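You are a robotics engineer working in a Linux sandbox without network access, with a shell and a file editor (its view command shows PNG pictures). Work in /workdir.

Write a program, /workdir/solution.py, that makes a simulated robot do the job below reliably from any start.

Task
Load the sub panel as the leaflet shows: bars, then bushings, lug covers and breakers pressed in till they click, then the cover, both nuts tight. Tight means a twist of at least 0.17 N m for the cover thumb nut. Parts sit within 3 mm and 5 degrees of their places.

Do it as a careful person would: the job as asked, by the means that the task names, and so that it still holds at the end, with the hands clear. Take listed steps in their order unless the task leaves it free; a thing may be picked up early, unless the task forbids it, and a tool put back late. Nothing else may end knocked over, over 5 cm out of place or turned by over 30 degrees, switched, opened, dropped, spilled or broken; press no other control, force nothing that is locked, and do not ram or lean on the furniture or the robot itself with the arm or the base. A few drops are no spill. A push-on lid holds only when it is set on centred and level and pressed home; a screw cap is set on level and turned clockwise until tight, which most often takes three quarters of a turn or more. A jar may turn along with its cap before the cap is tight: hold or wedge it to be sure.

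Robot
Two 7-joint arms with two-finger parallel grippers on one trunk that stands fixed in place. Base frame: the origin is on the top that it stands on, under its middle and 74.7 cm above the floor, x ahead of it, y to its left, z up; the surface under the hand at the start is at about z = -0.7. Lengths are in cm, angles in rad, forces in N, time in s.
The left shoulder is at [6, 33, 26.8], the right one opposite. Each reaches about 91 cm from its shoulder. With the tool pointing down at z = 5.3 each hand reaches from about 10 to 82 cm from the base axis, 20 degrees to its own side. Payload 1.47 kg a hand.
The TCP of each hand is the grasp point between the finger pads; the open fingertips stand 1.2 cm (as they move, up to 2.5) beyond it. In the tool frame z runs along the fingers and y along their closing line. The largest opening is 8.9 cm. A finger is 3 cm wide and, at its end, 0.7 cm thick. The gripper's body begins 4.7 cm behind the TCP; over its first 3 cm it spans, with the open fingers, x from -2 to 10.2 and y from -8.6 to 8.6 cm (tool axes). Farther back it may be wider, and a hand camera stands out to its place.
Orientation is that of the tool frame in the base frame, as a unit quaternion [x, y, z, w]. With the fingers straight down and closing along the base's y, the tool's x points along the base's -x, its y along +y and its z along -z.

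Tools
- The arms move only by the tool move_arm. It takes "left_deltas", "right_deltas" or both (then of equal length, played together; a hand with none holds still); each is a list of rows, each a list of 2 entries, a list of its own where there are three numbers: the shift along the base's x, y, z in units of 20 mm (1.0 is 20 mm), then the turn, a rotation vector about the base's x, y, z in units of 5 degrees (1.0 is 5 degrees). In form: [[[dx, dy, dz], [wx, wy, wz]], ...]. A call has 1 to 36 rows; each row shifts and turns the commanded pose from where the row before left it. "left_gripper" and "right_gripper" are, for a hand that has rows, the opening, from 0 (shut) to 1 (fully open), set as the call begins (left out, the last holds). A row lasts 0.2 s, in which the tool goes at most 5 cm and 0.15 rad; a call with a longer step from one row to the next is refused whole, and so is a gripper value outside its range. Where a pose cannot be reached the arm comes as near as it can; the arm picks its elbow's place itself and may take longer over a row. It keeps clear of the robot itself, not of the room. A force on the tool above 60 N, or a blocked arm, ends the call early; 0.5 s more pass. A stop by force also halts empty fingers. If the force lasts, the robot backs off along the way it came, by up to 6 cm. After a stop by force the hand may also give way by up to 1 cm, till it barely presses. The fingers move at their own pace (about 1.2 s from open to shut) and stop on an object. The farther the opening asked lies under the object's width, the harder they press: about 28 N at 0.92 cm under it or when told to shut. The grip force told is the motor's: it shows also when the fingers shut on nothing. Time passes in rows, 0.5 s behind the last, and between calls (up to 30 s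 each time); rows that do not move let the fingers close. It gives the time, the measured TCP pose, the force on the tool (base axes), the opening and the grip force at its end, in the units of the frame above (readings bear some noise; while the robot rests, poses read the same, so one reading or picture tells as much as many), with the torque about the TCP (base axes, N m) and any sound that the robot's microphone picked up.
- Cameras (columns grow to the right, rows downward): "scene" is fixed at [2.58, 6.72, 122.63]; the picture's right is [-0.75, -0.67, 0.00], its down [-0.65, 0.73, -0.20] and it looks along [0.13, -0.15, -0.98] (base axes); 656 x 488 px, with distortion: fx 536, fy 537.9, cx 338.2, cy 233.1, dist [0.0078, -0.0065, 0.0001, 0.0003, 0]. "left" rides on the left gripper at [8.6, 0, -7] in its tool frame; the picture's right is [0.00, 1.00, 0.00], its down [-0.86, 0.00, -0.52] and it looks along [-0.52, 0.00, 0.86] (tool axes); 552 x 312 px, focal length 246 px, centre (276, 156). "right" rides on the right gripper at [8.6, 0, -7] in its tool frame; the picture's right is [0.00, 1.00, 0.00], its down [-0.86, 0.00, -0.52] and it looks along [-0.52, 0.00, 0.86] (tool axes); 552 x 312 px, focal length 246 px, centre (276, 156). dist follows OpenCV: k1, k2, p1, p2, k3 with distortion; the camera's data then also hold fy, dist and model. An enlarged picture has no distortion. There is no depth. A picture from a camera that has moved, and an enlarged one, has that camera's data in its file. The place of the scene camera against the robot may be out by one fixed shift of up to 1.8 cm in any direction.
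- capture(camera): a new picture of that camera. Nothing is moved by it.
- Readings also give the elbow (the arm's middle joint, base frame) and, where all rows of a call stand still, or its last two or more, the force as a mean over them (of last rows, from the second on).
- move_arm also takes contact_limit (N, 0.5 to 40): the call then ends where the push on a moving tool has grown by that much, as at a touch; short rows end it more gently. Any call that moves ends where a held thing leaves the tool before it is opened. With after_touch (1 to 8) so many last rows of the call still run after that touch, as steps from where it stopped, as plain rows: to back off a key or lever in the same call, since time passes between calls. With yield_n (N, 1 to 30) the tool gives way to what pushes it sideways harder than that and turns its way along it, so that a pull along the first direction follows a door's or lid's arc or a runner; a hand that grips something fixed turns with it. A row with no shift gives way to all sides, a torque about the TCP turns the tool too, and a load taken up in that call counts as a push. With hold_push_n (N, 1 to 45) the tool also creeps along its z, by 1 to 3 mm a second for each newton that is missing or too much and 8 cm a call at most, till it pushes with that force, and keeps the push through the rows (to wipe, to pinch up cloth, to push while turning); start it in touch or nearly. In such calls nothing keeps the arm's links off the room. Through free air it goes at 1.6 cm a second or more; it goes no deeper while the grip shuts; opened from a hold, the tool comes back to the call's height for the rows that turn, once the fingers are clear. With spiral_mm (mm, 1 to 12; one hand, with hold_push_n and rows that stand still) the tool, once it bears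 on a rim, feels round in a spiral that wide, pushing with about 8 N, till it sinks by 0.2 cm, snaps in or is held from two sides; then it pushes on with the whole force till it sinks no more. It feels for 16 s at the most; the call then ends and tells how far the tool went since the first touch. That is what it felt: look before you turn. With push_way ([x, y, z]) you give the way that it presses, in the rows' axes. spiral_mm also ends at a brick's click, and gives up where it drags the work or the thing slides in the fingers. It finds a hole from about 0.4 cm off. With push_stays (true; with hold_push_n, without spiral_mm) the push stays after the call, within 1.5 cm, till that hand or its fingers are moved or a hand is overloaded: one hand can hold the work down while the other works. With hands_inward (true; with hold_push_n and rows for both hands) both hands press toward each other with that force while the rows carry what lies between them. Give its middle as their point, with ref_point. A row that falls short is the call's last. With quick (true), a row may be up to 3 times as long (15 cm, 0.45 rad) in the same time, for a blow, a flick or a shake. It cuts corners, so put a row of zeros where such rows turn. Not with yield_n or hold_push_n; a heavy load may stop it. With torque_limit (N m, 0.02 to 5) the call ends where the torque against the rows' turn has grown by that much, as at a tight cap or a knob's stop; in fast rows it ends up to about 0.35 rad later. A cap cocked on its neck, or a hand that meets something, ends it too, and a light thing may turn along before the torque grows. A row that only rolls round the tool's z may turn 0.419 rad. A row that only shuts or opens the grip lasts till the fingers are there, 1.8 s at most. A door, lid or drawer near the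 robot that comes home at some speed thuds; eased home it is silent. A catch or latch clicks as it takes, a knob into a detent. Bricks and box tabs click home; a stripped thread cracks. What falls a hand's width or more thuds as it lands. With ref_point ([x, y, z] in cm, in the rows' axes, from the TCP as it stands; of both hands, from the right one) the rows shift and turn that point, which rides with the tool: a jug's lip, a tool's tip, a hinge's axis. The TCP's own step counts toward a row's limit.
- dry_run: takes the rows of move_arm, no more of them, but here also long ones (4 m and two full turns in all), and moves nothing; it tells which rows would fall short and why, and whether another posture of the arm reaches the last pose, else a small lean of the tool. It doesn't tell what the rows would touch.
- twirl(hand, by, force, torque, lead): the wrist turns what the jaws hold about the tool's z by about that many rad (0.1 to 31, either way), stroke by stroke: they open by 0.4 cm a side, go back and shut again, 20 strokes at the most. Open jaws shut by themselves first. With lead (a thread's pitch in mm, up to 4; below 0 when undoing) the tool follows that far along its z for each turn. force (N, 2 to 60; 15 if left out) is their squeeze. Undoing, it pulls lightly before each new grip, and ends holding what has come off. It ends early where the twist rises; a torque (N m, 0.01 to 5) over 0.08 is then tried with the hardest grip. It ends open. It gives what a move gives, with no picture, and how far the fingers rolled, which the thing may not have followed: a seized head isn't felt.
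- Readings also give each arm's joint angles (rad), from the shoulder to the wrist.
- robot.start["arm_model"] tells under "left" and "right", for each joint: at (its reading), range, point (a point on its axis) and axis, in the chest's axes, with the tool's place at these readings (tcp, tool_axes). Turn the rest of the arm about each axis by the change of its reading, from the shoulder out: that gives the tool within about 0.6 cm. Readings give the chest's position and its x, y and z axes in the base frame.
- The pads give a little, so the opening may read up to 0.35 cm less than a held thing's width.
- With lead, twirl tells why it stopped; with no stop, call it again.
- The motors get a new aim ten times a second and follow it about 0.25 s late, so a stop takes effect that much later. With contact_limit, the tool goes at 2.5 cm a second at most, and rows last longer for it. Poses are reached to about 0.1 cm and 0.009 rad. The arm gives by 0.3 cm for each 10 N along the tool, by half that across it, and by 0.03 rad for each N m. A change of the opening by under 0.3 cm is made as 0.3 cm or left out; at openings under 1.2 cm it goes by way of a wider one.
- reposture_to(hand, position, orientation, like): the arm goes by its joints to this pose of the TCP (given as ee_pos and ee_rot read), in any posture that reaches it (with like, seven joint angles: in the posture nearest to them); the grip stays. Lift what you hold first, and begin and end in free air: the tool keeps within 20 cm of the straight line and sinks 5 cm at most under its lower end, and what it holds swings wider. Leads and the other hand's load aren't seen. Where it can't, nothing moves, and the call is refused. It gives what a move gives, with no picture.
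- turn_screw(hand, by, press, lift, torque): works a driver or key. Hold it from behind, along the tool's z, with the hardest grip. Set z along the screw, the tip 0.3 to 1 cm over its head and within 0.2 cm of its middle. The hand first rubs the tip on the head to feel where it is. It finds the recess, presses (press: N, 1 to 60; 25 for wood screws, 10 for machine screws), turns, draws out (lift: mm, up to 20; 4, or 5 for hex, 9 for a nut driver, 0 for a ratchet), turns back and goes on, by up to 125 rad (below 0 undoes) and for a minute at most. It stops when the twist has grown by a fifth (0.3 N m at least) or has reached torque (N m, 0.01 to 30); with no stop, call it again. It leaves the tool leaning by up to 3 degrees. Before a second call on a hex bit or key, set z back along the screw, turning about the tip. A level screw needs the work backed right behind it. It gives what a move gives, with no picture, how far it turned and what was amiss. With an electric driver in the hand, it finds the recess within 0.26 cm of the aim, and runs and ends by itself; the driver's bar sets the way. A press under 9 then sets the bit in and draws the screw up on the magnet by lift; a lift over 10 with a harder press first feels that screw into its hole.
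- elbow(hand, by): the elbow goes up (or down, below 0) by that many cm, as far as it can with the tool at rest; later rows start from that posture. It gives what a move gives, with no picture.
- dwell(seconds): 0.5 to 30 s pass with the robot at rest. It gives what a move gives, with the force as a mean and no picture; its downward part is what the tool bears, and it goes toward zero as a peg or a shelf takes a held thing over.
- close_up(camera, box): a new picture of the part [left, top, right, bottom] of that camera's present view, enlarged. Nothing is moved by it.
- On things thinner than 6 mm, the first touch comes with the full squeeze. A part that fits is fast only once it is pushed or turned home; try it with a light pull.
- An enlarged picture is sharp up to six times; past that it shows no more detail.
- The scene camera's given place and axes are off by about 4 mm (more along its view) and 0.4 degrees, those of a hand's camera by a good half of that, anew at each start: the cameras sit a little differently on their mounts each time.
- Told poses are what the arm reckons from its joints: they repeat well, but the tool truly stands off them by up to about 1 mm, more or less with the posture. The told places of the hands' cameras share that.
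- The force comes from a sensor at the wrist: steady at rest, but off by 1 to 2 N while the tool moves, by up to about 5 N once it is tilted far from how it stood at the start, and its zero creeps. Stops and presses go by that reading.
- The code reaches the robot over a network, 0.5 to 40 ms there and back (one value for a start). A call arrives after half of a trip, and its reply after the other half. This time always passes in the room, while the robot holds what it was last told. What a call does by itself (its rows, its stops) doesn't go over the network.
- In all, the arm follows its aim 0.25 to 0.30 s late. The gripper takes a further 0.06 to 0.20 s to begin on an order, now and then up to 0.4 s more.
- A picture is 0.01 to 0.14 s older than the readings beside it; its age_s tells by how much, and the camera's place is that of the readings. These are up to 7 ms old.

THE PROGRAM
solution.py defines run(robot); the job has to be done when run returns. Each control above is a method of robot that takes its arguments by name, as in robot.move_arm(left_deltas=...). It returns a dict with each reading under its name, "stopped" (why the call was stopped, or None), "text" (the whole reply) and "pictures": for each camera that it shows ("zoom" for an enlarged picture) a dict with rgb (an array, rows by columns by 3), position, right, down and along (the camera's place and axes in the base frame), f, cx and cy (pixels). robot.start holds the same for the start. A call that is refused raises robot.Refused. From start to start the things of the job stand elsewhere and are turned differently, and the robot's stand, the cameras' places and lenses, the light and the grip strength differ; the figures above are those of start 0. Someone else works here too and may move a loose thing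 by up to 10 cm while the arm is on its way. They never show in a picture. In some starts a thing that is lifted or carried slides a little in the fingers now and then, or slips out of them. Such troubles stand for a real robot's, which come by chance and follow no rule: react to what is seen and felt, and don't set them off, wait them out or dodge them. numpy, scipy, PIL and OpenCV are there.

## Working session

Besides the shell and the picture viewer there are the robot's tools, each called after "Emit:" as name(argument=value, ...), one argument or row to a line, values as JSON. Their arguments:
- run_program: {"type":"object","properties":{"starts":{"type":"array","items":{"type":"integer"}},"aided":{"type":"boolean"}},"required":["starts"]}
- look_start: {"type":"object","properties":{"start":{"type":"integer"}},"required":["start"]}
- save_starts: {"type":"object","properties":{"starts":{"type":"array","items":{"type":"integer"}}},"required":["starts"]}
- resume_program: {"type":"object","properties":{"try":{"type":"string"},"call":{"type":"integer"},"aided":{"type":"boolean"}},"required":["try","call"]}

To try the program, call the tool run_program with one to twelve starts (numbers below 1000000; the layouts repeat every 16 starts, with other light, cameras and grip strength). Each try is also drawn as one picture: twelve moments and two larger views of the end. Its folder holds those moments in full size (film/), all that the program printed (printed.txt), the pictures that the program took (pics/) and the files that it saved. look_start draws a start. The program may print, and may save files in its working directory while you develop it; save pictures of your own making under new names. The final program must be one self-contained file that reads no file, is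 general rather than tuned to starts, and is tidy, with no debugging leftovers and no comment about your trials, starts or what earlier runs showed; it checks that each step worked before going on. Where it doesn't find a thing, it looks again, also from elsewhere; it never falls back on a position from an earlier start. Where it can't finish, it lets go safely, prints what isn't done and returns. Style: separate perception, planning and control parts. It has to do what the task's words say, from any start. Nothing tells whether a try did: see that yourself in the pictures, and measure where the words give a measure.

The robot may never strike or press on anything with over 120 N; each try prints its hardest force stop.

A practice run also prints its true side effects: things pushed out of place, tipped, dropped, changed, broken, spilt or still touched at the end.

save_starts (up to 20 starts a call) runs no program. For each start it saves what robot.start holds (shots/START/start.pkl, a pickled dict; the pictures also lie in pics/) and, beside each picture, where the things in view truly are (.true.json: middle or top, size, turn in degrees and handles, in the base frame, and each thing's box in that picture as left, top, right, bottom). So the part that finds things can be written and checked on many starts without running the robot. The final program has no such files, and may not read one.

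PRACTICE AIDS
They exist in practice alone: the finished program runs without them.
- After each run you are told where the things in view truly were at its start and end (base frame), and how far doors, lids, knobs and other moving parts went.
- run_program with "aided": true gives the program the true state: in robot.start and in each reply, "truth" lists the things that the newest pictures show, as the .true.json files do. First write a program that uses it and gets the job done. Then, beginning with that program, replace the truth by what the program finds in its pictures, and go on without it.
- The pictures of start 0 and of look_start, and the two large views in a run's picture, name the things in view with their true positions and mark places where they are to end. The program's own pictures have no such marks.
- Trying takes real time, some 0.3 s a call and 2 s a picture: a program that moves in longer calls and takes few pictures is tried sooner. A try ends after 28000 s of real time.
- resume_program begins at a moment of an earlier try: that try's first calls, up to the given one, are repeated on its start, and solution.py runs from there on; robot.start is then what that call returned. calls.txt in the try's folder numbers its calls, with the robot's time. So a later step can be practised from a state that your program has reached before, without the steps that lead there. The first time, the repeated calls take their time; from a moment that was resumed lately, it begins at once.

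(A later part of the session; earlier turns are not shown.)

```bash
cd /workdir && cat src/c2_table.py src/c9_scene.py
```

```text
# =============================================================================
# Perception: what lies where on the table
# =============================================================================

class TableMap:
    """Level slices through the room, carved out wherever a view sees bare table behind."""

    def __init__(self, views, table, low, high, cell):
        self.views, self.table, self.cell, self.low = views, table, cell, np.array(low, float)
        self.size = tuple(np.ceil((high - self.low) / cell).astype(int))
        self.slices = {}

    def places(self, height):
        """The middles of all cells at a height over the table: (rows, columns, 3)."""
        x, y = np.meshgrid(*[self.low[k] + self.cell * np.arange(self.size[k]) for k in (0, 1)])
        return np.dstack([x, y, np.full_like(x, self.table + height)])

    def slice(self, height):
        """1 where something may be at that height over the table, 0 where nothing is."""
        height = round(height, 1)
        if height not in self.slices:
            filled = np.ones(self.size[::-1], np.float32)
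            for view in self.views:
                lens = np.diag([view.focal, view.focal, 1.0])
                lens[:2, 2] = view.centre
                grid = np.diag([self.cell, self.cell, 0.0])
                grid[:, 2] = np.append(self.low, self.table + height) - view.eye
                mapping = lens @ view.camera[:3, :3].T @ grid
                seen = cv2.warpPerspective(view.clutter, mapping, self.size, borderValue=1,
                                           flags=cv2.INTER_LINEAR | cv2.WARP_INVERSE_MAP)
                depth = (mapping[2, 0] * np.arange(self.size[0]) + mapping[2, 2]
                         + mapping[2, 1] * np.arange(self.size[1])[:, None])
                np.minimum(filled, seen, out=filled, where=depth > 0)
            self.slices[height] = filled
        return self.slices[height]

    def matches(self, shape, height, known=Shape(), count=1):
        """Scores and poses at which the shape's cut at a height suits the map, the best first.

        Cells that the known things take up speak neither for nor against it.
        """
        filled = self.slice(height).copy()
        filled[known.distance(self.places(height), 1) < 0.2] = 0.4
        section = shape.cut(height - 0.1)
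        radius = length(shape.skin(1.0)[:, :2]).max()
        cells = int(radius / self.cell) + 6
        x, y = np.meshgrid(*[self.cell * np.arange(-cells, cells + 1)] * 2)
        points = np.dstack([x, y, np.full_like(x, height)])
        best, yaws, first = np.full_like(filled, -1), np.zeros_like(filled), None
        for yaw in np.linspace(0, 360, 4 * int(0.7 * radius / self.cell + 1), endpoint=False):
            away = section.at(turn("z", yaw)).distance(points) / self.cell
            inside, ring = away < -0.5, (away > 1) & (away < 4)
            if first is None:
                first = inside
            elif (first != inside).sum() < 3:
                break
            kernel = np.float32(inside / inside.sum() - ring / ring.sum())
            scores = cv2.filter2D(filled, -1, kernel, borderType=cv2.BORDER_REPLICATE)
            yaws[scores > best] = yaw
            best = np.maximum(best, scores)
        found = []
        for _ in range(count):
            _, score, _, cell = cv2.minMaxLoc(best)
            place = self.low + self.cell * np.array(cell)
            found.append((score, shift(*place, self.table) @ turn("z", yaws[cell[::-1]])))
            cv2.circle(best, cell, int(0.6 * radius / self.cell) + 2, -1, -1)
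        return found

    def boxes(self, mask, heights):
        """An upright box round each patch of a mask, the largest first."""
        contours, _ = cv2.findContours(np.uint8(mask), cv2.RETR_EXTERNAL, cv2.CHAIN_APPROX_SIMPLE)
        found = []
        for contour in sorted(contours, key=cv2.contourArea, reverse=True):
            middle, size, yaw = cv2.minAreaRect(contour)
            place = shift(*self.low + self.cell * np.array(middle), self.table) @ turn("z", yaw)
            found.append(box(*(np.array(size) + 1) * self.cell / 2, heights).at(place))
        return union(found)

    def table_top(self):
        """A tall box over the table's top."""
        return self.boxes(ndimage.binary_opening(self.slice(0) < 0.3, iterations=3), 500)[0]

    def unexplained(self, known, top):
        """Low boxes round whatever is neither bare table nor a known thing."""
        places = self.places(0.8)
        unknown = ((self.slice(0.8) > 0.5) & (known.distance(places, 2) > 0.6)
                   & (top.distance(places) < -3))
        return self.boxes(ndimage.binary_opening(unknown), (0, 2.5))


def showing(views, point, count, beyond=10):
    """The views that show a point most sharply, or miss it by few pixels."""
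    return sorted((v for v in views if v.frames(v.project(point), -beyond)
                   and (point - v.eye) @ v.camera[:3, 2] > 0), key=lambda v: -v.scale(point))[:count]


def find_panel(chart):
    """The panel's pose: first from its rim, then which way round from its insides."""
    _, pose = chart.matches(box(15.25, 8.75, (0, RIM)), RIM)[0]
    views = showing(chart.views, pose[:3, 3], 12, 40)
    found = []
    for way in (0, 180):
        guess = search(PANEL, pose @ turn("z", way), views, (1.2, 1.2, 1.2, 0, 0, 0.06),
                       blur=0.6, spacing=1.5)
        found.append(fit(PANEL, guess, views, (1, 1, 1, 0, 0, 0.1), reach=0.6, spacing=1.0))
    return max(found, key=lambda f: f[1])


def find_leaflet(chart, known):
    """The leaflet's pose from the line that it stands on, or None if there is none."""
    score, pose = chart.matches(box((0, 10), 21.0, (0, 1)), 0.5, known)[0]
    found = [fit(LEAFLET_FACE, pose @ way, chart.views, (2, 2, 0, 0, 0, 0.1), reach=1.5, spacing=1.0)
             for way in (SAME, shift(x=10) @ turn("z", 180))]
    pose, support = max(found, key=lambda f: f[1])
    return pose if support > 0.25 else None


def find_cover(chart, known):
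    """The cover lies on a wooden rest, and may slope."""
    plate = box(15.3, 8.8, (0, 2))
    found = []
    for _, pose in chart.matches(plate, 1.6, known, 2):
        views = showing(chart.views, pose[:3, 3], 10, 250)
        pose = search(COVER.shape, raised(pose, 1.3), views, (1.5, 1.5, 1, 0.1, 0.1, 0.06),
                      blur=0.6, spacing=1.0)
        found.append(fit(COVER.shape, pose, views, (1, 1, 1, 0.1, 0.1, 0.1), reach=0.8, spacing=0.6))
    pose, support = max(found, key=lambda f: f[1])
    return pose if support > 0.35 else None


def paint_match(kind, pose, views, blockers):
    """From 0 to 1, how well the part's colours show where they should."""
    matches = []
    for k, paint in enumerate(kind.paints):
        solid, rest = kind.shape[k].at(pose), kind.shape[np.arange(len(kind.shape.poses)) != k]
        inset = min(0.2, 0.9 * solid.halves.min())
        points = solid.grown(-inset).skin(max(0.3, solid.halves.max() / 4))
        if k == 0:
            points = points[points[:, 2] > points[:, 2].max() - 0.2] + (0, 0, inset)
        shown = [(v, points[v.sees(points, blockers + rest.at(pose))]) for v in views]
        scores = [v.likeness(seen, paint) for v, seen in shown if len(seen)]
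        matches.append(np.concatenate(scores).mean() if scores else 0.3)
    return float(np.mean(matches))


def judge(kind, pose, views, blockers, trust=0.0):
    """Fit a lying part near a pose, and tell which of its lookalike poses it is in.

    Trust speaks for the given one. Gives the pose, and from 0 to 1 how well its edges
    and its colours show.
    """
    leeway = (1, 1, 0.1, 0, 0, 0.3)
    pose, _ = fit(kind.shape, pose, views, leeway, blockers, 0.6)
    fits = [fit(kind.shape, twin, views, leeway, blockers, 0.25) for twin in kind.lookalikes(pose)]
    evidence = [edge_evidence(kind.shape, p[None], views, blockers, 0.03, 0.2) for p, _ in fits]
    colours = [paint_match(kind, p, views, blockers) for p, _ in fits]
    doubt = 4 / max(v.scale(pose[:3, 3]) for v in views)
    best = np.argmax([(e - 0.08).sum() / max(e.size for e in evidence) + c + doubt * kind.is_usual(p)
                      + trust * (e is evidence[0]) for e, c, (p, _) in zip(evidence, colours, fits)])
    return *fits[best], colours[best]


def sightings(chart, kinds, known):
    """Likely poses for parts of these kinds, which are all of one size: (score, kind, pose)."""
    found = []
    for attitude in kinds[0].rests:
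        lying = kinds[0].lying(attitude)
        body = kinds[0].shape[0].at(lying)
        height = body.skin(0.5)[:, 2].max()
        if body.rounds[0] and abs(attitude[2, 2]) < 0.5:
            height *= 0.7
        for outline, spot in chart.matches(kinds[0].shape.at(lying), height, known, len(kinds) + 3):
            if outline < 0.35:
                break
            pose = spot @ lying
            views, blockers = showing(chart.views, pose[:3, 3], 7), known.near(pose[:3, 3], 12)
            for kind in dict.fromkeys(kinds):
                if max(paint_match(kind, p, views[:4], blockers) for p in kind.lookalikes(pose)[:2]) > 0.2:
                    fitted, edges, colours = judge(kind, pose, views, blockers)
                    if edges > 0.3 and colours > 0.3:
                        found.append((outline + edges + colours + 0.3 * kind.is_usual(fitted),
                                      kind, fitted))
    return sorted(found, key=lambda f: -f[0])


def find_parts(chart, kinds, known):
    """Poses on the table for as many of the listed kinds as show: a list of (kind, pose)."""
    def size(kind):
        return tuple(-kind.shape.halves[0][[1, 0]].round(1) * kind.shape.halves[0].prod().round(1))

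    placed = []
    for _, group in itertools.groupby(sorted(kinds, key=size), key=size):
        wanted = list(group)
        for score, kind, pose in sightings(chart, wanted, known):
            body = kind.shape[0].at(pose).grown(-0.4).skin(1.0)
            if kind in wanted and score > 1.7 and known.distance(body).min() > -0.1:
                wanted.remove(kind)
                placed.append((kind, pose))
                known = known + kind.shape.at(pose)
    return placed


def find_in_hand(kind, pose, view, blockers):
    """The pose of a held part, which may have slid and turned between the pads, and its support.

    One view tells little of depth and pitch, so the fits are kept close to their guesses.
    """
    slew = 0.03 * (kind.folds in (1, 2))
    droop = 0.3 if kind is COVER else slew
    pivot = view.tool @ shift(z=1.2)
    shape = kind.shape.at(inverse(pivot) @ pose)
    guesses = [search(shape, pivot, [view], (x, y, z, droop, pitch, slew), blockers, 0.08, 0.2, view.tool)
               for x, y, z, pitch in ((0, 0, 0, 0), (0.1, 0.1, 1.0, 0.02), (0.8, 0.1, 1.0, 0.3))]
    fits = [fit(shape, guess, [view], (0.008, 0.008, 0.008, slew, 0.003, slew), blockers,
                0.15, 0.15, view.tool) for guess in guesses]
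    seen, support = fits[np.argmax(np.subtract([support for _, support in fits], (0, 0.12, 0.2)))]
    return seen @ inverse(pivot) @ pose, support


# =============================================================================
# Perception: what is known of the work
# =============================================================================

@dataclass(eq=False)
class Part:
    kind: Kind
    pose: np.ndarray
    seated: bool = False

    @property
    def shape(self):
        return self.kind.shape.at(self.pose)

    @property
    def middle(self):
        return (self.pose @ self.kind.middle)[:3, 3]


@dataclass
class Scene:
    """The table with all that is known to be on it."""

    table: float = -0.6
    top: Shape = None
    panel: np.ndarray = None
    fixtures: Shape = field(default_factory=Shape)
    strays: Shape = field(default_factory=Shape)
    parts: list = field(default_factory=list)

    def things(self, but=None):
        """All that stands on the table and is known for what it is, except one part."""
        shapes = [MAST, PLATES, self.fixtures] + [p.shape for p in self.parts if p is not but]
        if self.panel is not None:
            shapes.append((CASE + INSIDE + BATTENS).at(self.panel))
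        return union(shapes)

    def footprints(self):
        """What is known to hide the table."""
        return self.things() + COLUMNS + box(15.25, 8.75, (0, RIM)).at(self.panel)

    def obstacles(self, but=None):
        return self.things(but) + self.strays

    def room(self, but=None, headroom=0.0):
        """The obstacles together with the table top and the wall behind it."""
        return (self.obstacles(but) + box(200, 200, (-50, self.table + headroom))
                + box((75, 200), 200, (0, 200)))

    def ground(self, kind, pose):
        """The table's height by a part; one that lies on it shows that best."""
        lowest = moved(pose, kind.corners)[:, 2].min()
        return lowest if lowest < self.table + 0.3 else self.table

    def missing(self):
        kinds = [seat.kind for seat in SEATS]
        for part in self.parts:
            kinds.remove(part.kind)
        return kinds

    def loose(self, kind):
        return [p for p in self.parts if p.kind is kind and not p.seated]
```

```bash
cd /workdir && cat src/d_motion.py src/f_control.py
```

```text
# =============================================================================
# Planning: the arms' postures and paths
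# =============================================================================

class Chain:
    """Kinematics and outline of one arm; every method takes stacks of postures."""

    def __init__(self, start, name):
        model = start["arm_model"][name]
        chest = shift(*start["chest position"])
        chest[:3, :3] = np.transpose(start["chest axes"])
        self.points = moved(chest, np.array(model["point"], float))
        self.axes = np.array(model["axis"]) @ chest[:3, :3].T
        self.axes /= length(self.axes)[:, None]
        self.limits = np.array(model["range"], float)
        self.shoulder = self.points[0].copy()
        self.side = np.sign(self.shoulder[1])
        tool = shift(*model["tcp"])
        tool[:3, :3] = Rotation.from_matrix(np.transpose(model["tool_axes"])).as_matrix()
        undo = self.frames(-np.array([model["at"]]), reverse=True)[0]
        self.straight_tool = undo[7] @ chest @ tool
        self.points = np.array([moved(undo[k], self.points[k:k + 1])[0] for k in range(7)])
        self.axes = np.array([undo[k, :3, :3] @ self.axes[k] for k in range(7)])
        self._fill_with_balls()

    def _fill_with_balls(self):
        balls = []
        for link, a, b, radius in LINKS:
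            for share in np.linspace(0, 1, int(length(np.subtract(b, a)) / 3.5) + 2):
                centre = np.add(a, share * np.subtract(b, a)) * (1, -self.side, 1)
                balls.append((link, *(centre + self.shoulder), radius))
        hand = ([(0, y, z, 4.0) for y in (-2, 2) for z in (-7.5, -12.5)]
                + [(0, y, -6, 2.2) for y in (-6.5, 6.5)] + [(0, y, -1, 2.6) for y in (-4, 0, 4)]
                + [(-4.5, 0, -9.8, 2.6), (9.2, 0, -8.2, 2.2), (5.5, 0, -10.2, 1.6)])
        for *centre, radius in hand:
            balls.append((7, *moved(self.straight_tool, np.array([centre]))[0], radius))
        balls = np.array(balls)
        self.links, self.centres, self.radii = balls[:, 0].astype(int), balls[:, 1:4], balls[:, 4]
        a, b = self.links[:, None], self.links[None, :]
        self.pairs = np.nonzero(((a <= 1) & (b >= 4)) | ((a <= 3) & (b >= 6))
                                | ((a == 2) & (b == 5)) | ((a == 4) & (b == 7)))

    def frames(self, postures, reverse=False):
        """How each link has moved from its place in the straight arm: (n, 8, 4, 4)."""
        frames = np.tile(np.eye(4), (len(postures), 8, 1, 1))
        for k, (axis, point) in enumerate(zip(self.axes, self.points)):
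            cross = np.cross(np.eye(3), axis)
            angle = postures[:, k, None, None]
            step = frames[:, 7].copy()
            step[:, :3, :3] += np.sin(angle) * cross + (1 - np.cos(angle)) * (cross @ cross)
            step[:, :3, 3] = point - step[:, :3, :3] @ point
            if reverse:
                step = frames[:, k] @ step @ inverse(frames[:, k])
            frames[:, k + 1] = step @ frames[:, k] if reverse else frames[:, k] @ step
        return frames

    def tool(self, postures):
        return self.frames(postures)[:, 7] @ self.straight_tool

    def jacobian(self, frames):
        """Tool motion for each joint, with 20 cm counted like one radian."""
        axes = np.einsum("nkij,kj->nki", frames[:, :7, :3, :3], self.axes)
        points = np.einsum("nkij,kj->nki", frames[:, :7, :3, :3], self.points)
        tcp = (frames[:, 7] @ self.straight_tool)[:, None, :3, 3]
        arms = tcp - points - frames[:, :7, :3, 3]
        return np.concatenate([np.cross(axes, arms) / 20, axes], 2).transpose(0, 2, 1)

    def follow(self, postures, poses, steps=5, frozen=()):
        """The postures that least joint motion leads to, and whether they reach the poses."""
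        postures = postures.copy()
        for step in range(steps + 1):
            frames = self.frames(postures)
            error = gap(frames[:, 7] @ self.straight_tool, poses) / (20, 20, 20, 1, 1, 1)
            if step == steps:
                break
            jacobian = self.jacobian(frames)
            jacobian[:, :, list(frozen)] = 0
            damping = (1e-4 + 0.05 * (error ** 2).sum(1))[:, None, None] * np.eye(6)
            back = jacobian.transpose(0, 2, 1)
            change = back @ np.linalg.solve(jacobian @ back + damping, error[..., None])
            postures += change[..., 0]
        return postures, length(error) < 2e-3

    def postures_for(self, poses):
        """Postures that reach the poses, and the number of the pose that each reaches."""
        swings = np.array([0, -0.5, 0.5, -1.0, 1.0, -1.6, 0, -0.9, 0.9])
        flips = np.array([0, 0, 0, 0, 0, 0, 1, 1, 1])
        owner = np.repeat(np.arange(len(poses)), len(swings))
        swings, flips = np.tile(swings, len(poses)), np.tile(flips, len(poses))
        wrist = poses[owner, :3, 3] - 25 * poses[owner, :3, 2] - self.shoulder
        reach = np.clip(length(wrist), 20, 62)
        seeds = np.zeros((len(owner), 7))
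        seeds[:, 0] = -self.side * np.arctan2(wrist[:, 1], wrist[:, 0]) - swings
        seeds[:, 1] = np.interp(reach, (20, 40, 62), (-0.6, 0.1, 1.0))
        seeds[:, 2] = swings
        seeds[:, 3] = np.interp(reach, (20, 40, 62), (2.6, 1.9, 0.8))
        seeds[:, 4] = np.pi * flips
        seeds[:, 5] = np.where(flips, -0.6, 1.0)
        wanted = np.swapaxes(self.tool(seeds)[:, :3, :3], 1, 2) @ poses[owner, :3, :3]
        seeds[:, 6] = -self.side * np.arctan2(wanted[:, 1, 0] - wanted[:, 0, 1],
                                              wanted[:, 0, 0] + wanted[:, 1, 1])
        postures, good = self.follow(seeds, poses[owner], 14, frozen=[2])
        postures[:, ::2] = (postures[:, ::2] + np.pi) % (2 * np.pi) - np.pi
        good &= self.slack(postures) > 0.08
        return postures[good], owner[good]

    def slack(self, postures):
        """How far the postures stay from the nearest joint stop."""
        return np.minimum(postures - self.limits[:, 0], self.limits[:, 1] - postures).min(-1)

    def balls(self, postures):
        frames = self.frames(postures)[:, self.links]
        return np.einsum("nkij,kj->nki", frames[..., :3, :3], self.centres) + frames[..., :3, 3]

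    def self_clearance(self, balls):
        a, b = self.pairs
        balls = balls.astype(np.float32)
        return (length(balls[:, a] - balls[:, b]) - self.radii[a] - self.radii[b]).min(1)

    def awkwardness(self, postures):
        """Low for postures far from the stops, with the elbow up and the tool nimble."""
        frames = self.frames(postures)
        elbow = moved(frames[:, 3], self.points[3:4])[:, 0] - self.shoulder
        jacobian = self.jacobian(frames)
        nimble = np.sqrt(np.abs(np.linalg.eigvalsh(jacobian @ jacobian.transpose(0, 2, 1))[:, 0]))
        return (12 * np.maximum(0, 0.5 - self.slack(postures)) + 0.1 * (30 - elbow[:, 2])
                + 20 * np.maximum(0, 0.3 - nimble) + 0.3 * np.abs(postures[:, 2])
                + 0.2 * np.abs(postures[:, 4]))


class Space:
    """The room as one arm meets it: things to keep clear of, and the other arm."""

    def __init__(self, chain, obstacles, other_balls, other_radii):
        self.chain, self.obstacles = chain, obstacles
        self.other_balls, self.other_radii = other_balls.astype(np.float32), other_radii

    def _from_other_arm(self, points, radii):
        flat = points.reshape(-1, 3).astype(np.float32)
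        square = ((flat ** 2).sum(1)[:, None] + (self.other_balls ** 2).sum(1)
                  - 2 * flat @ self.other_balls.T)
        apart = (np.sqrt(np.maximum(square, 0)) - self.other_radii).min(1)
        return (apart.reshape(points.shape[:2]) - radii).min(1)

    def link_clearance(self, postures):
        """Room round the arm's links; the hand counts only against the robot itself."""
        chain = self.chain
        balls = chain.balls(postures)
        links = (chain.links >= 2) & (chain.links < 7)
        room = (self.obstacles.distance(balls[:, links], 12) - chain.radii[links]).min(1)
        return np.minimum.reduce([room, chain.self_clearance(balls) + 1.0,
                                  self._from_other_arm(balls, chain.radii) - 1.5])

    def clearance(self, postures, cargo):
        """Room round the whole arm; cargo holds points of hand and load, in the tool frame."""
        points = moved(self.chain.tool(postures), cargo)
        own = self.chain.balls(postures)[:, self.chain.links <= 4]
        tips = points[:, ::7]
        apart = length(tips[:, :, None] - own[:, None]) - self.chain.radii[self.chain.links <= 4]
        return np.minimum.reduce([self.link_clearance(postures), apart.min((1, 2)),
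                                  self.obstacles.distance(points, 4).min(1),
                                  self._from_other_arm(points, 0.0) - 1.5])

    def tracks(self, paths, near=None):
        """Ways to lead the tool along paths of poses (n, steps, 4, 4), the best first.

        Each is (cost, number of the path, postures along it).
        """
        postures, owner = self.chain.postures_for(paths[:, -1])
        if not len(owner):
            return []
        track = [postures]
        good = np.ones(len(owner), bool)
        for step in range(paths.shape[1] - 2, -1, -1):
            postures, reached = self.chain.follow(postures, paths[owner, step])
            good &= reached & (self.chain.slack(postures) > 0.08)
            track.insert(0, postures)
        track, owner = np.stack(track, 1)[good], owner[good]
        if not len(owner):
            return []
        flat = track.reshape(-1, 7)
        room = self.link_clearance(flat).reshape(len(owner), -1).min(1)
        cost = (self.chain.awkwardness(flat).reshape(len(owner), -1).max(1)
                + 0.6 * np.maximum(0, 4.5 - room))
        if near is not None:
            cost += 0.3 * length(track[:, 0] - near)
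        return [(cost[k], owner[k], track[k]) for k in np.argsort(cost) if room[k] > 1.0]

    def _stepping_stones(self, start, goal, cargo, margin, scatter):
        between = start + np.linspace(0, 1, 5)[:, None] * (goal - start)
        stones = []
        for height in (5, 12, 22):
            poses = shift(z=height) @ self.chain.tool(between)
            postures, reached = self.chain.follow(between, poses, 10)
            stones.append(postures[reached])
        stones = np.concatenate(stones + [between])
        extra = stones[RANDOM.integers(len(stones), size=120)] + RANDOM.normal(0, scatter, (120, 7))
        stones = np.concatenate([stones, extra])
        stones = stones[self.chain.slack(stones) > 0.08]
        return stones[self.clearance(stones, cargo) > margin][:70]

    def route(self, start, goal, cargo, margin=2.5):
        """Postures to pass on a clear way from start to goal, the goal included."""
        ends = self.clearance(np.array([start, goal]), cargo)

        def is_clear(a, b):
            count = int(np.abs(b - a).max() / 0.05) + 2
            line = a + np.linspace(0, 1, count)[:, None] * (b - a)
            tcp = self.chain.tool(np.concatenate([line, [start, goal]]))[:, :3, 3]
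            need = np.minimum(margin, np.min([ends[k] - 0.3 + 0.1 * length(tcp[:-2] - tcp[k - 2])
                                              for k in (0, 1)], axis=0))
            return bool((self.clearance(line, cargo) > need).all())

        if is_clear(start, goal):
            return [goal]
        for scatter in (0.3, 0.6, 0.9):
            nodes = [start, goal, *self._stepping_stones(start, goal, cargo, margin, scatter)]
            queue, done, checks = [(0.0, 0.0, [0])], set(), 0
            while queue and checks < 250:
                _, spent, path = heapq.heappop(queue)
                if path[-1] in done:
                    continue
                checks += 1
                if len(path) > 1 and not is_clear(nodes[path[-2]], nodes[path[-1]]):
                    continue
                if path[-1] == 1:
                    return [nodes[k] for k in path[1:]]
                done.add(path[-1])
                for k in set(range(len(nodes))) - done:
                    cost = spent + 0.3 + length(nodes[k] - nodes[path[-1]])
                    guess = cost + 1.5 * length(nodes[k] - goal) + 0.3 * (k != 1)
                    heapq.heappush(queue, (guess, cost, path + [k]))
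        raise Trouble("no clear way for the arm")


def looking(eye, target, rolls=range(0, 360, 30)):
    """Tool poses whose camera stands at the eye and looks at the target."""
    along = np.subtract(target, eye) / length(np.subtract(target, eye))
    right = np.cross((1, 0, 0), along)
    camera = shift(*eye)
    camera[:3, :3] = np.transpose([right, np.cross(along, right), along * length(right)])
    camera[:3, :3] /= length(right)
    return np.array([camera @ turn("z", roll) @ inverse(CAMERA) for roll in rolls])


# =============================================================================
# Control: the hands and their cameras
# =============================================================================

GIVE = np.array([0.017, 0.017, 0.033])  # how far the arm yields, in cm to the newton


class Rig:
    """The link to the robot, with its newest readings."""

    def __init__(self, robot):
        self.robot, self.reading, self.clicks = robot, robot.start, 0
        self.hands = {name: Hand(self, name) for name in ("left", "right")}

    def call(self, tool, **arguments):
        try:
            reply = getattr(self.robot, tool)(**arguments)
        except self.robot.Refused as refusal:
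            raise Refusal(f"{tool} was refused: {refusal}") from None
        if "left_ee_pos" in reply:
            self.reading = reply
        self.clicks += any(line.startswith("heard") and ("snap" in line or "click" in line)
                           for line in reply["text"].splitlines())
        if "left the tool" in (reply.get("stopped") or ""):
            raise Lost("the part slipped out of the fingers")
        return reply

    def other(self, hand):
        return next(h for h in self.hands.values() if h is not hand)


class Hand:
    """One arm with its gripper and camera."""

    def __init__(self, rig, name):
        self.rig, self.name = rig, name
        self.chain = Chain(rig.reading, name)
        self.lens = Lens()

    def read(self, what):
        return np.array(self.rig.reading[f"{self.name}_{what}"], float)

    @property
    def pose(self):
        pose = shift(*self.read("ee_pos"))
        pose[:3, :3] = Rotation.from_quat(self.read("ee_rot")).as_matrix()
        return pose

    @property
    def posture(self):
        return self.read("joint angles")

    @property
    def opening(self):
        return float(self.read("opening"))

    @property
    def height(self):
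        return self.read("ee_pos")[2]

    @property
    def force(self):
        return self.read("wrist_force")

    def play(self, steps, opening=None, **options):
        """Run rows given as shifts in cm and rotation vectors in rad."""
        rows = [[(step[:3] / 2).tolist(), (np.degrees(step[3:]) / 5).tolist()] for step in steps]
        options[f"{self.name}_deltas"] = rows
        if opening is not None:
            options[f"{self.name}_gripper"] = float(np.clip(opening / OPEN, 0, 1))
        return self.rig.call("move_arm", **options)

    def advance(self, goal, pace, **options):
        """Go straight to a pose, at most pace cm a row; tell why it stopped short, if it did."""
        step = gap(self.pose, goal)
        count = int(max(length(step[:3]) / pace, length(step[3:]) / 0.1)) + 1
        for first in range(0, count, 36):
            stopped = self.play([step / count] * min(36, count - first), **options)["stopped"]
            if stopped:
                return stopped
        return None

    def glide(self, goal, pace=2.0):
        """Go straight to a pose through free air."""
        stopped = self.advance(goal, pace)
        if stopped:
            raise Trouble(f"the {self.name} arm was stopped: {stopped}")

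    def align(self, goal):
        """Go to a pose, and make up for what the arm stays off it."""
        for _ in range(3):
            if length(gap(self.pose, goal)[:2]) > 0.03 or abs(gap(self.pose, goal)[2]) > 0.1:
                self.advance(goal, 0.3, contact_limit=8.0)

    def feel(self, goal, limit=6.0, pace=0.15):
        """Go slowly toward a pose till something is in the way; tell how far short it ended."""
        self.advance(goal, pace, contact_limit=limit)
        return self.height - goal[2, 3]

    def bear(self, push, idle):
        """One step toward pushing straight down with a force, and giving way sideways.

        Idle is the force reading in free air. Tells the load that the tool then bears.
        """
        steps = np.zeros((3, 6))
        steps[0, :3] = (self.force - idle - (0, 0, push)) * GIVE
        self.play(steps)
        return self.force - idle

    def sink(self, goal, idle):
        """Bear down lightly while the tool gets nearer to a pose; tell how far short it stays."""
        heights = [np.inf, np.inf, self.height]
        while heights[-3] - heights[-1] > 0.04 and heights[-1] > goal[2, 3]:
            self.bear(4.0, idle)
            heights.append(self.height)
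        return heights[-1] - goal[2, 3]

    def spiral(self):
        self.play(np.zeros((6, 6)), hold_push_n=8, spiral_mm=3, push_way=[0, 0, -1])

    def relax(self, idle):
        for _ in range(5):
            if length(self.force - idle) > 2.5:
                self.bear(0, idle)

    def set_opening(self, opening):
        return self.play([np.zeros(6)], opening)

    def swing(self, end, start=None):
        """Go by the joints to a posture, in stretches short enough to foresee."""
        start = self.posture if start is None else start
        pose = self.chain.tool(end[None])[0]
        stretch = np.abs((end - start) * (1, 1, 1, 1, 0.6, 1, 0.4)).max()
        if stretch < 1.0:
            try:
                stopped = self.rig.call(
                    "reposture_to", hand=self.name, position=pose[:3, 3].tolist(), like=end.tolist(),
                    orientation=Rotation.from_matrix(pose[:3, :3]).as_quat().tolist())["stopped"]
                if stopped:
                    raise Trouble(f"the {self.name} arm was stopped: {stopped}")
                return
            except Refusal:
                if stretch < 0.15:
                    return self.glide(pose)
        self.swing((start + end) / 2, start)
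        self.swing(end, (start + end) / 2)

    def picture(self, window=None):
        """A picture of the whole view, or of a window (left, top, right, bottom) of it."""
        if window is None:
            shot = self.rig.call("capture", camera=self.name)["pictures"][self.name]
        else:
            reply = self.rig.call("close_up", camera=self.name, box=[float(w) for w in window])
            shot = reply["pictures"]["zoom"]
        return View(shot, self.lens, self.pose, self.opening)

    def tiles(self):
        """Four enlarged pictures that make up the whole view."""
        return [self.picture((x, y, x + 276, y + 156)) for y in (0, 156) for x in (0, 276)]

    def focus(self, points, margin=1.5):
        """An enlarged picture of the points, with a margin in cm round them."""
        local = moved(inverse(self.pose @ CAMERA), points)
        pixels = (276, 156) + 246 * local[:, :2] / np.maximum(local[:, 2:], 2)
        border = 246 * margin / max(2, local[:, 2].mean())
        low, high = (np.clip(p, 0, (552, 312)) for p in (pixels.min(0) - border, pixels.max(0) + border))
        size = np.array([552, 312]) * max(1 / 6, *((high - low) / (552, 312)))
        corner = np.clip((low + high - size) / 2, 0, (552, 312) - size)
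        return self.picture((*corner, *(corner + size)))
```

```bash
cd /workdir && cat src/e_grasp.py
```

```text
# =============================================================================
# Planning: grips, and moves of parts
# =============================================================================

RISE = 9.0      # a hand comes straight down on a part, and lifts it, by this much
STROKE = 90     # degrees by which a nut is turned with each new grip
UP = np.array([0.0, 0.0, 1.0])
STEEPEST = np.cos(np.radians(61))


@dataclass(frozen=True)
class Berth:
    """How much wider than a part the fingers open, and how far they keep from all else."""

    play: float
    margin: float


WIDE, USUAL, SNUG = Berth(1.0, 0.8), Berth(1.0, 0.3), Berth(0.4, 0.1)


@dataclass(frozen=True, eq=False)
class Grip:
    tool: np.ndarray    # in the part's frame
    width: float
    cost: float

    def opening(self, berth):
        return round(min(OPEN, self.width + berth.play), 1)

    def lowest(self, poses):
        """The height of the gripper's lowest point, with the part at each of the poses."""
        return moved(poses @ self.tool, gripper_corners(self.width))[..., 2].min(-1)


@dataclass
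class Reach:
    """A way for a hand to come down on a part that is, or is to be, at a pose."""

    cost: float
    pose: np.ndarray
    posture: np.ndarray     # with the tool raised
    opening: float


@dataclass
class Move:
    """One hand takes a part and brings it to its seat, or to a better place on the table."""

    part: Part
    hand: object
    grip: Grip
    take: Reach
    leave: Reach
    seats: bool

    @property
    def cost(self):
        return self.grip.cost + self.take.cost + self.leave.cost


def by_cost(options):
    return sorted(options, key=lambda option: option.cost)


@lru_cache(maxsize=None)
def gripper_corners(width):
    points = np.concatenate([gripper_points(width, 3.0), gripper_points(min(OPEN, width + 1), 3.0)])
    return points[ConvexHull(points).vertices]


@lru_cache(maxsize=None)
def seating_grips(kind):
    width = 2 * kind.faces[0].halves[0, 1]
    return [Grip(shift(x, y, z) @ turn("y", 180 + lean) @ turn("z", roll) @ shift(z=-fingertip(width)),
                 width, abs(x) + abs(lean) / 10)
            for x, y, z in kind.holds for lean in kind.leans
            for roll in ((0, 180) if kind.folds in (1, 2) else (0,))]


def pressing_grips(kind):
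    """Ways to set the shut fingertips on the middle of a part's top."""
    top = kind.middle @ kind.middle @ turn("y", 180)
    return [Grip(top @ turn("x", lean) @ shift(0, -0.6 * np.sign(lean), -fingertip(0)), 0, abs(lean) / 8)
            for lean in (0, -8, 8, -15, 15)]


def face_grips(kind, face, facing):
    """Grips on a face from one direction that give the pads enough to hold."""
    frame, half, is_round = next(face.solids())
    width, spans = 2 * half[1], (0.4 if is_round else half[0], half[2])
    x, z = (a.ravel() for a in np.meshgrid(*[stations(h + 0.1, 0.15) for h in spans]))
    patch = moved(inverse(facing), np.stack([x, 0 * x, z], 1))
    for aside in np.arange(-9, 10) * 0.7:
        under = patch[np.abs(patch[:, 0] - aside) < 1.5]
        for depth in (0.7, 0.85, 1.0, 1.2, 1.45, 1.8, 2.3, 3.0) if len(under) else ():
            tip = under[:, 2].min() + depth
            held = under[under[:, 2] < tip]
            area = 4 * np.prod(spans) * len(held) / len(patch)
            lever = length((moved(frame @ facing, held).mean(0) - kind.middle[:3, 3]) @ frame[:3, [0, 2]])
            if area > 0.35 + 0.15 * lever and depth < np.ptp(under[:, 2]) + 0.8:
                cost = (3 + 0.8 * lever) / min(area, 5) + 0.1 * abs(aside - held[:, 0].mean())
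                yield Grip(frame @ facing @ shift(aside, 0, tip - fingertip(width)), width, cost)


@lru_cache(maxsize=None)
def carrying_grips(kind):
    """For each way of turning the tool against the part, its grips, the firmest first."""
    ways = [by_cost(face_grips(kind, face, turn("y", pitch)))
            for face in kind.faces for pitch in range(0, 360, 15)]
    return [[Grip(grip.tool @ turn("z", roll), grip.width, grip.cost) for grip in grips]
            for grips in ways if grips for roll in (0, 180)]


def points_down(tools, slant=0.6):
    """Whether each tool points down enough, with its closing line level enough."""
    return (tools[..., 2, 2] < -STEEPEST) & (np.abs(tools[..., 2, 1]) < slant)


def spares_part(kind, grip, pose):
    """Whether the fingers come down clear of the part, and shut on nothing but the face to hold."""
    tool, shape = pose @ grip.tool, kind.shape.at(pose)
    descent = np.array([backed_off(tool, height) for height in np.arange(0, 6, 0.5)])
    return (shape.distance(moved(tool, fingers_shape(grip.width + 0.4).skin(0.4)), 1).min() > 0.15
            and shape.distance(moved(descent, fingers_shape(grip.width + 1.0).skin(0.6)), 1).min() > 0.3)


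def backed_off(tools, height):
    """The tool poses raised by a height, in such a way that a part stays between the pads."""
    tools, ways = tools.copy(), UP - tools[..., :3, 1] * tools[..., 2:3, 1]
    tools[..., :3, 3] += height * ways / ways[..., 2:]
    return tools


def cargo_points(opening, load=Shape()):
    """Points all over a hand and what it holds, in the tool's frame."""
    points = gripper_points(round(opening, 1))[::3]
    return np.concatenate([points, load.skin(1.5)]) if len(load.poses) else points


class Planner:
    """Chooses hands, grips and postures; the idle arm is taken to be parked."""

    def __init__(self, hands, scene):
        self.hands, self.scene, self.parked = hands, scene, {}
        self.spurned = []   # poses of the tool at which something went wrong
        for hand in hands:
            poses = np.array([shift(22, 62 * hand.chain.side, 36) @ turn("z", roll) @ turn("y", 180)
                              for roll in range(0, 360, 45)])
            postures, _ = hand.chain.postures_for(poses)
            self.parked[hand] = postures[np.argmin(hand.chain.awkwardness(postures))]

    def space(self, hand, but=None, in_transit=False):
        """In transit the other arm is where it is, and the table may bear things not yet seen."""
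        other = next(h for h in self.hands if h is not hand)
        posture = other.posture if in_transit else self.parked[other]
        return Space(hand.chain, self.scene.room(but, 4.5 * in_transit),
                     other.chain.balls(posture[None])[0], other.chain.radii)

    def viewpoint(self, hand, eye, target):
        """A posture from which the hand's camera looks at the target, or None."""
        space = self.space(hand)
        for _, _, track in space.tracks(looking(eye, target)[:, None], hand.posture):
            if space.clearance(track, cargo_points(hand.opening))[0] > 2.5:
                return track[0]
        return None

    def elbow_room(self, part, tools, opening, margin):
        """How far the gripper stays from all but the part, at each of the tool poses."""
        near = (self.scene.obstacles(part) + COLUMNS).near(tools[:, :3, 3].mean(0), 22)
        room = near.distance(moved(tools, cargo_points(opening)), 1.5).min(1)
        for height, spacing in ((0, 0.35 if margin < 0.3 else 0.7), (2.5, 0.8), (5, 0.8)):
            clear = room > margin
            if clear.any():
                points = moved(backed_off(tools[clear], height), gripper_points(opening, spacing))
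                room[clear] = np.minimum(room[clear], near.distance(points, 1.5).min(1))
        return room

    def reaches(self, hand, part, grip, poses, berth):
        """The hand's best way to each of the part's poses that it can reach with the grip."""
        tools, opening = poses @ grip.tool, grip.opening(berth)
        usable = np.flatnonzero(points_down(tools) & (length(tools[:, :3, 3] - hand.chain.shoulder) < 88))
        if len(usable):
            usable = usable[grip.lowest(poses[usable]) > self.scene.ground(part.kind, poses[0]) + 0.25]
        if len(usable):
            room = self.elbow_room(part, tools[usable], opening, berth.margin)
            usable, room = usable[room > berth.margin], room[room > berth.margin]
        if not len(usable):
            return []
        paths = np.stack([backed_off(tools[usable], h) for h in (RISE, RISE / 2, 0)], 1)
        best = {}
        for cost, k, track in self.space(hand, part).tracks(paths):
            if k not in best:
                cost += 2 / (room[k] + 0.15) + 5 * abs(paths[k, -1, 2, 1])
                cost += 5 * sum(length(gap(tool, paths[k, -1]) * (1, 1, 1, 4, 4, 4)) < 1.5
                                for tool in self.spurned)
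                best[k] = Reach(cost, poses[usable[k]], track[0], opening)
        return by_cost(best.values())

    def placings(self, part, seat):
        """For each hand and grip, the best way into the seat that leaves it in the camera's sight."""
        goals = self.scene.panel @ raised(seat.pose, seat.proud) @ part.kind.spins
        case, found = CASE.at(self.scene.panel), []
        for hand, grip in itertools.product(self.hands, seating_grips(part.kind)):
            in_sight = [not case.hides((goal @ grip.tool @ CAMERA)[:3, 3], goal[None, :3, 3] + 0.5 * UP)[0]
                        for goal in goals]
            leaves = self.reaches(hand, part, grip, goals[in_sight], USUAL if seat.thread else SNUG)
            if seat.thread:
                sweep = STROKE / 2 + 10
                leaves = [a for a in leaves if abs(a.posture[6]) < 1.9 and sweep // 5 <= sum(
                    abs(heading(inverse(a.pose) @ b.pose)) < sweep for b in leaves)]
            found += [(hand, grip, leave) for leave in leaves[:1]]
        return found

    def free_spots(self, part, hands):
        """Open places on the table that the hands all reach, the handiest first."""
        scene = self.scene
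        x, y = np.meshgrid(np.arange(12, 66, 2.0), np.arange(-70, 71, 2.0))
        spots = np.stack([x.ravel(), y.ravel(), np.full(x.size, scene.table)], 1)
        near = scene.obstacles(part) + COLUMNS + box(15.25, 8.75, (0, RIM)).at(scene.panel)
        size = length(part.kind.corners[:, :2]).max()
        room, headroom = (near.distance(spots + (0, 0, z), 25) for z in (1, 10))
        stretch = np.max([np.abs(length((spots - h.chain.shoulder)[:, :2]) - 42) for h in hands], 0)
        cost = (0.6 * np.maximum(0, size + 7 - room) + 0.3 * np.maximum(0, 12 - headroom)
                + 0.3 * np.maximum(0, stretch - 12) + 0.02 * length(spots - part.middle)
                + 0.03 * length(spots - scene.panel[:3, 3]))
        cost[(room < size + 1.5) | (stretch > 28) | (scene.top.distance(spots) > -12)] = np.inf
        for _ in range(8):
            if np.isfinite(cost.min()):
                spot = spots[np.argmin(cost)]
                cost[length(spots - spot) < 7] = np.inf
                yield shift(*spot)

    def takings(self, hand, part, pose, lying, berth):
        """Grips with which the hand can lift the part from a pose, and put it down as it is to lie."""
        poses, ground, found = pose @ part.kind.spins, self.scene.ground(part.kind, pose), []
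        for grips in carrying_grips(part.kind):
            usable = poses[points_down(poses @ grips[0].tool) & points_down(lying @ grips[0].tool, 0.1)]
            if len(usable) and self.space(hand, part).tracks((usable @ grips[0].tool)[:, None]):
                grips = [g for g in grips if g.lowest(lying) > 0.3 and g.lowest(usable).max() > ground + 0.25]
                options = ((grip, take) for grip in grips[:3] + grips[3::len(grips) // 7 + 1]
                           for take in self.reaches(hand, part, grip, usable, berth)[:1]
                           if spares_part(part.kind, grip, take.pose))
                found += itertools.islice(options, 1)
        return sorted(found, key=lambda f: f[0].cost + f[1].cost)[:4]

    def stagings(self, hand, part, pose, lying, partners, berth):
        """Moves of the part from a pose to open places that the partners reach too, best first."""
        takings = self.takings(hand, part, pose, lying, berth)
        for spot in self.free_spots(part, {hand, *partners}) if takings else ():
            goals = np.array([spot @ turn("z", a) @ lying for a in range(0, 360, 30)])
            yield from by_cost(Move(part, hand, grip, take, leave, False) for grip, take in takings
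                               for leave in self.reaches(hand, part, grip, goals, WIDE)[:4:3])[:3]

    def first_moves(self, part, pose, placings, stops, berth=USUAL):
        """The first moves on ways from a pose to the seat, with so many stops on the table."""
        kind, seaters = part.kind, {hand for hand, _, _ in placings}
        if not stops:
            return [Move(part, hand, grip, take, leave, True) for hand, grip, leave in placings
                    if pose[2, 2] > 0.8
                    for take in self.reaches(hand, part, grip, pose @ kind.spins, berth)[:1]]
        for attitude in sorted(kind.attitudes, key=lambda a: (-round(a[2, 2]), -a[2, :3] @ pose[2, :3])):
            if attitude[2, 2] < max(pose[2, 2], 2 - stops) - 0.6:
                break
            moves = []
            for hand in self.hands:
                options = self.stagings(hand, part, pose, kind.lying(attitude),
                                        () if hand in seaters or stops > 1 else seaters, berth)
                useful = (move for move in itertools.islice(options, 24 if stops == 1 else 4)
                          if stops > 2 or self.first_moves(part, move.leave.pose, placings, stops - 1))
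                moves += itertools.islice(useful, 1)
            if moves:
                return moves
        return []

    def move(self, parts, seat):
        """The next move toward the seat, for whichever of the parts gets there most easily."""
        placings = self.placings(parts[0], seat)
        if not placings:
            raise Stuck(f"no hand reaches the seat of the {seat.kind.name}")
        for berth, stops in itertools.product((USUAL, SNUG), range(4)):
            moves = [m for part in parts for m in self.first_moves(part, part.pose, placings, stops, berth)]
            if moves:
                return by_cost(moves)[0]
        raise Stuck(f"no hand can get hold of the {seat.kind.name}")

    def pressing(self, part):
        """A move that sets a hand's shut fingertips on the part."""
        poses = np.array([part.pose @ turn("z", a) for a in range(0, 360, 10)])
        options = [Move(part, hand, grip, reach, reach, True) for hand in self.hands
                   for grip in pressing_grips(part.kind)
                   for reach in self.reaches(hand, part, grip, poses, Berth(0.4, 0.25))]
        if not options:
            raise Lost(f"no hand can press on the {part.kind.name}")
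        return min(options, key=lambda m: m.cost + length(m.take.posture - m.hand.posture))
```

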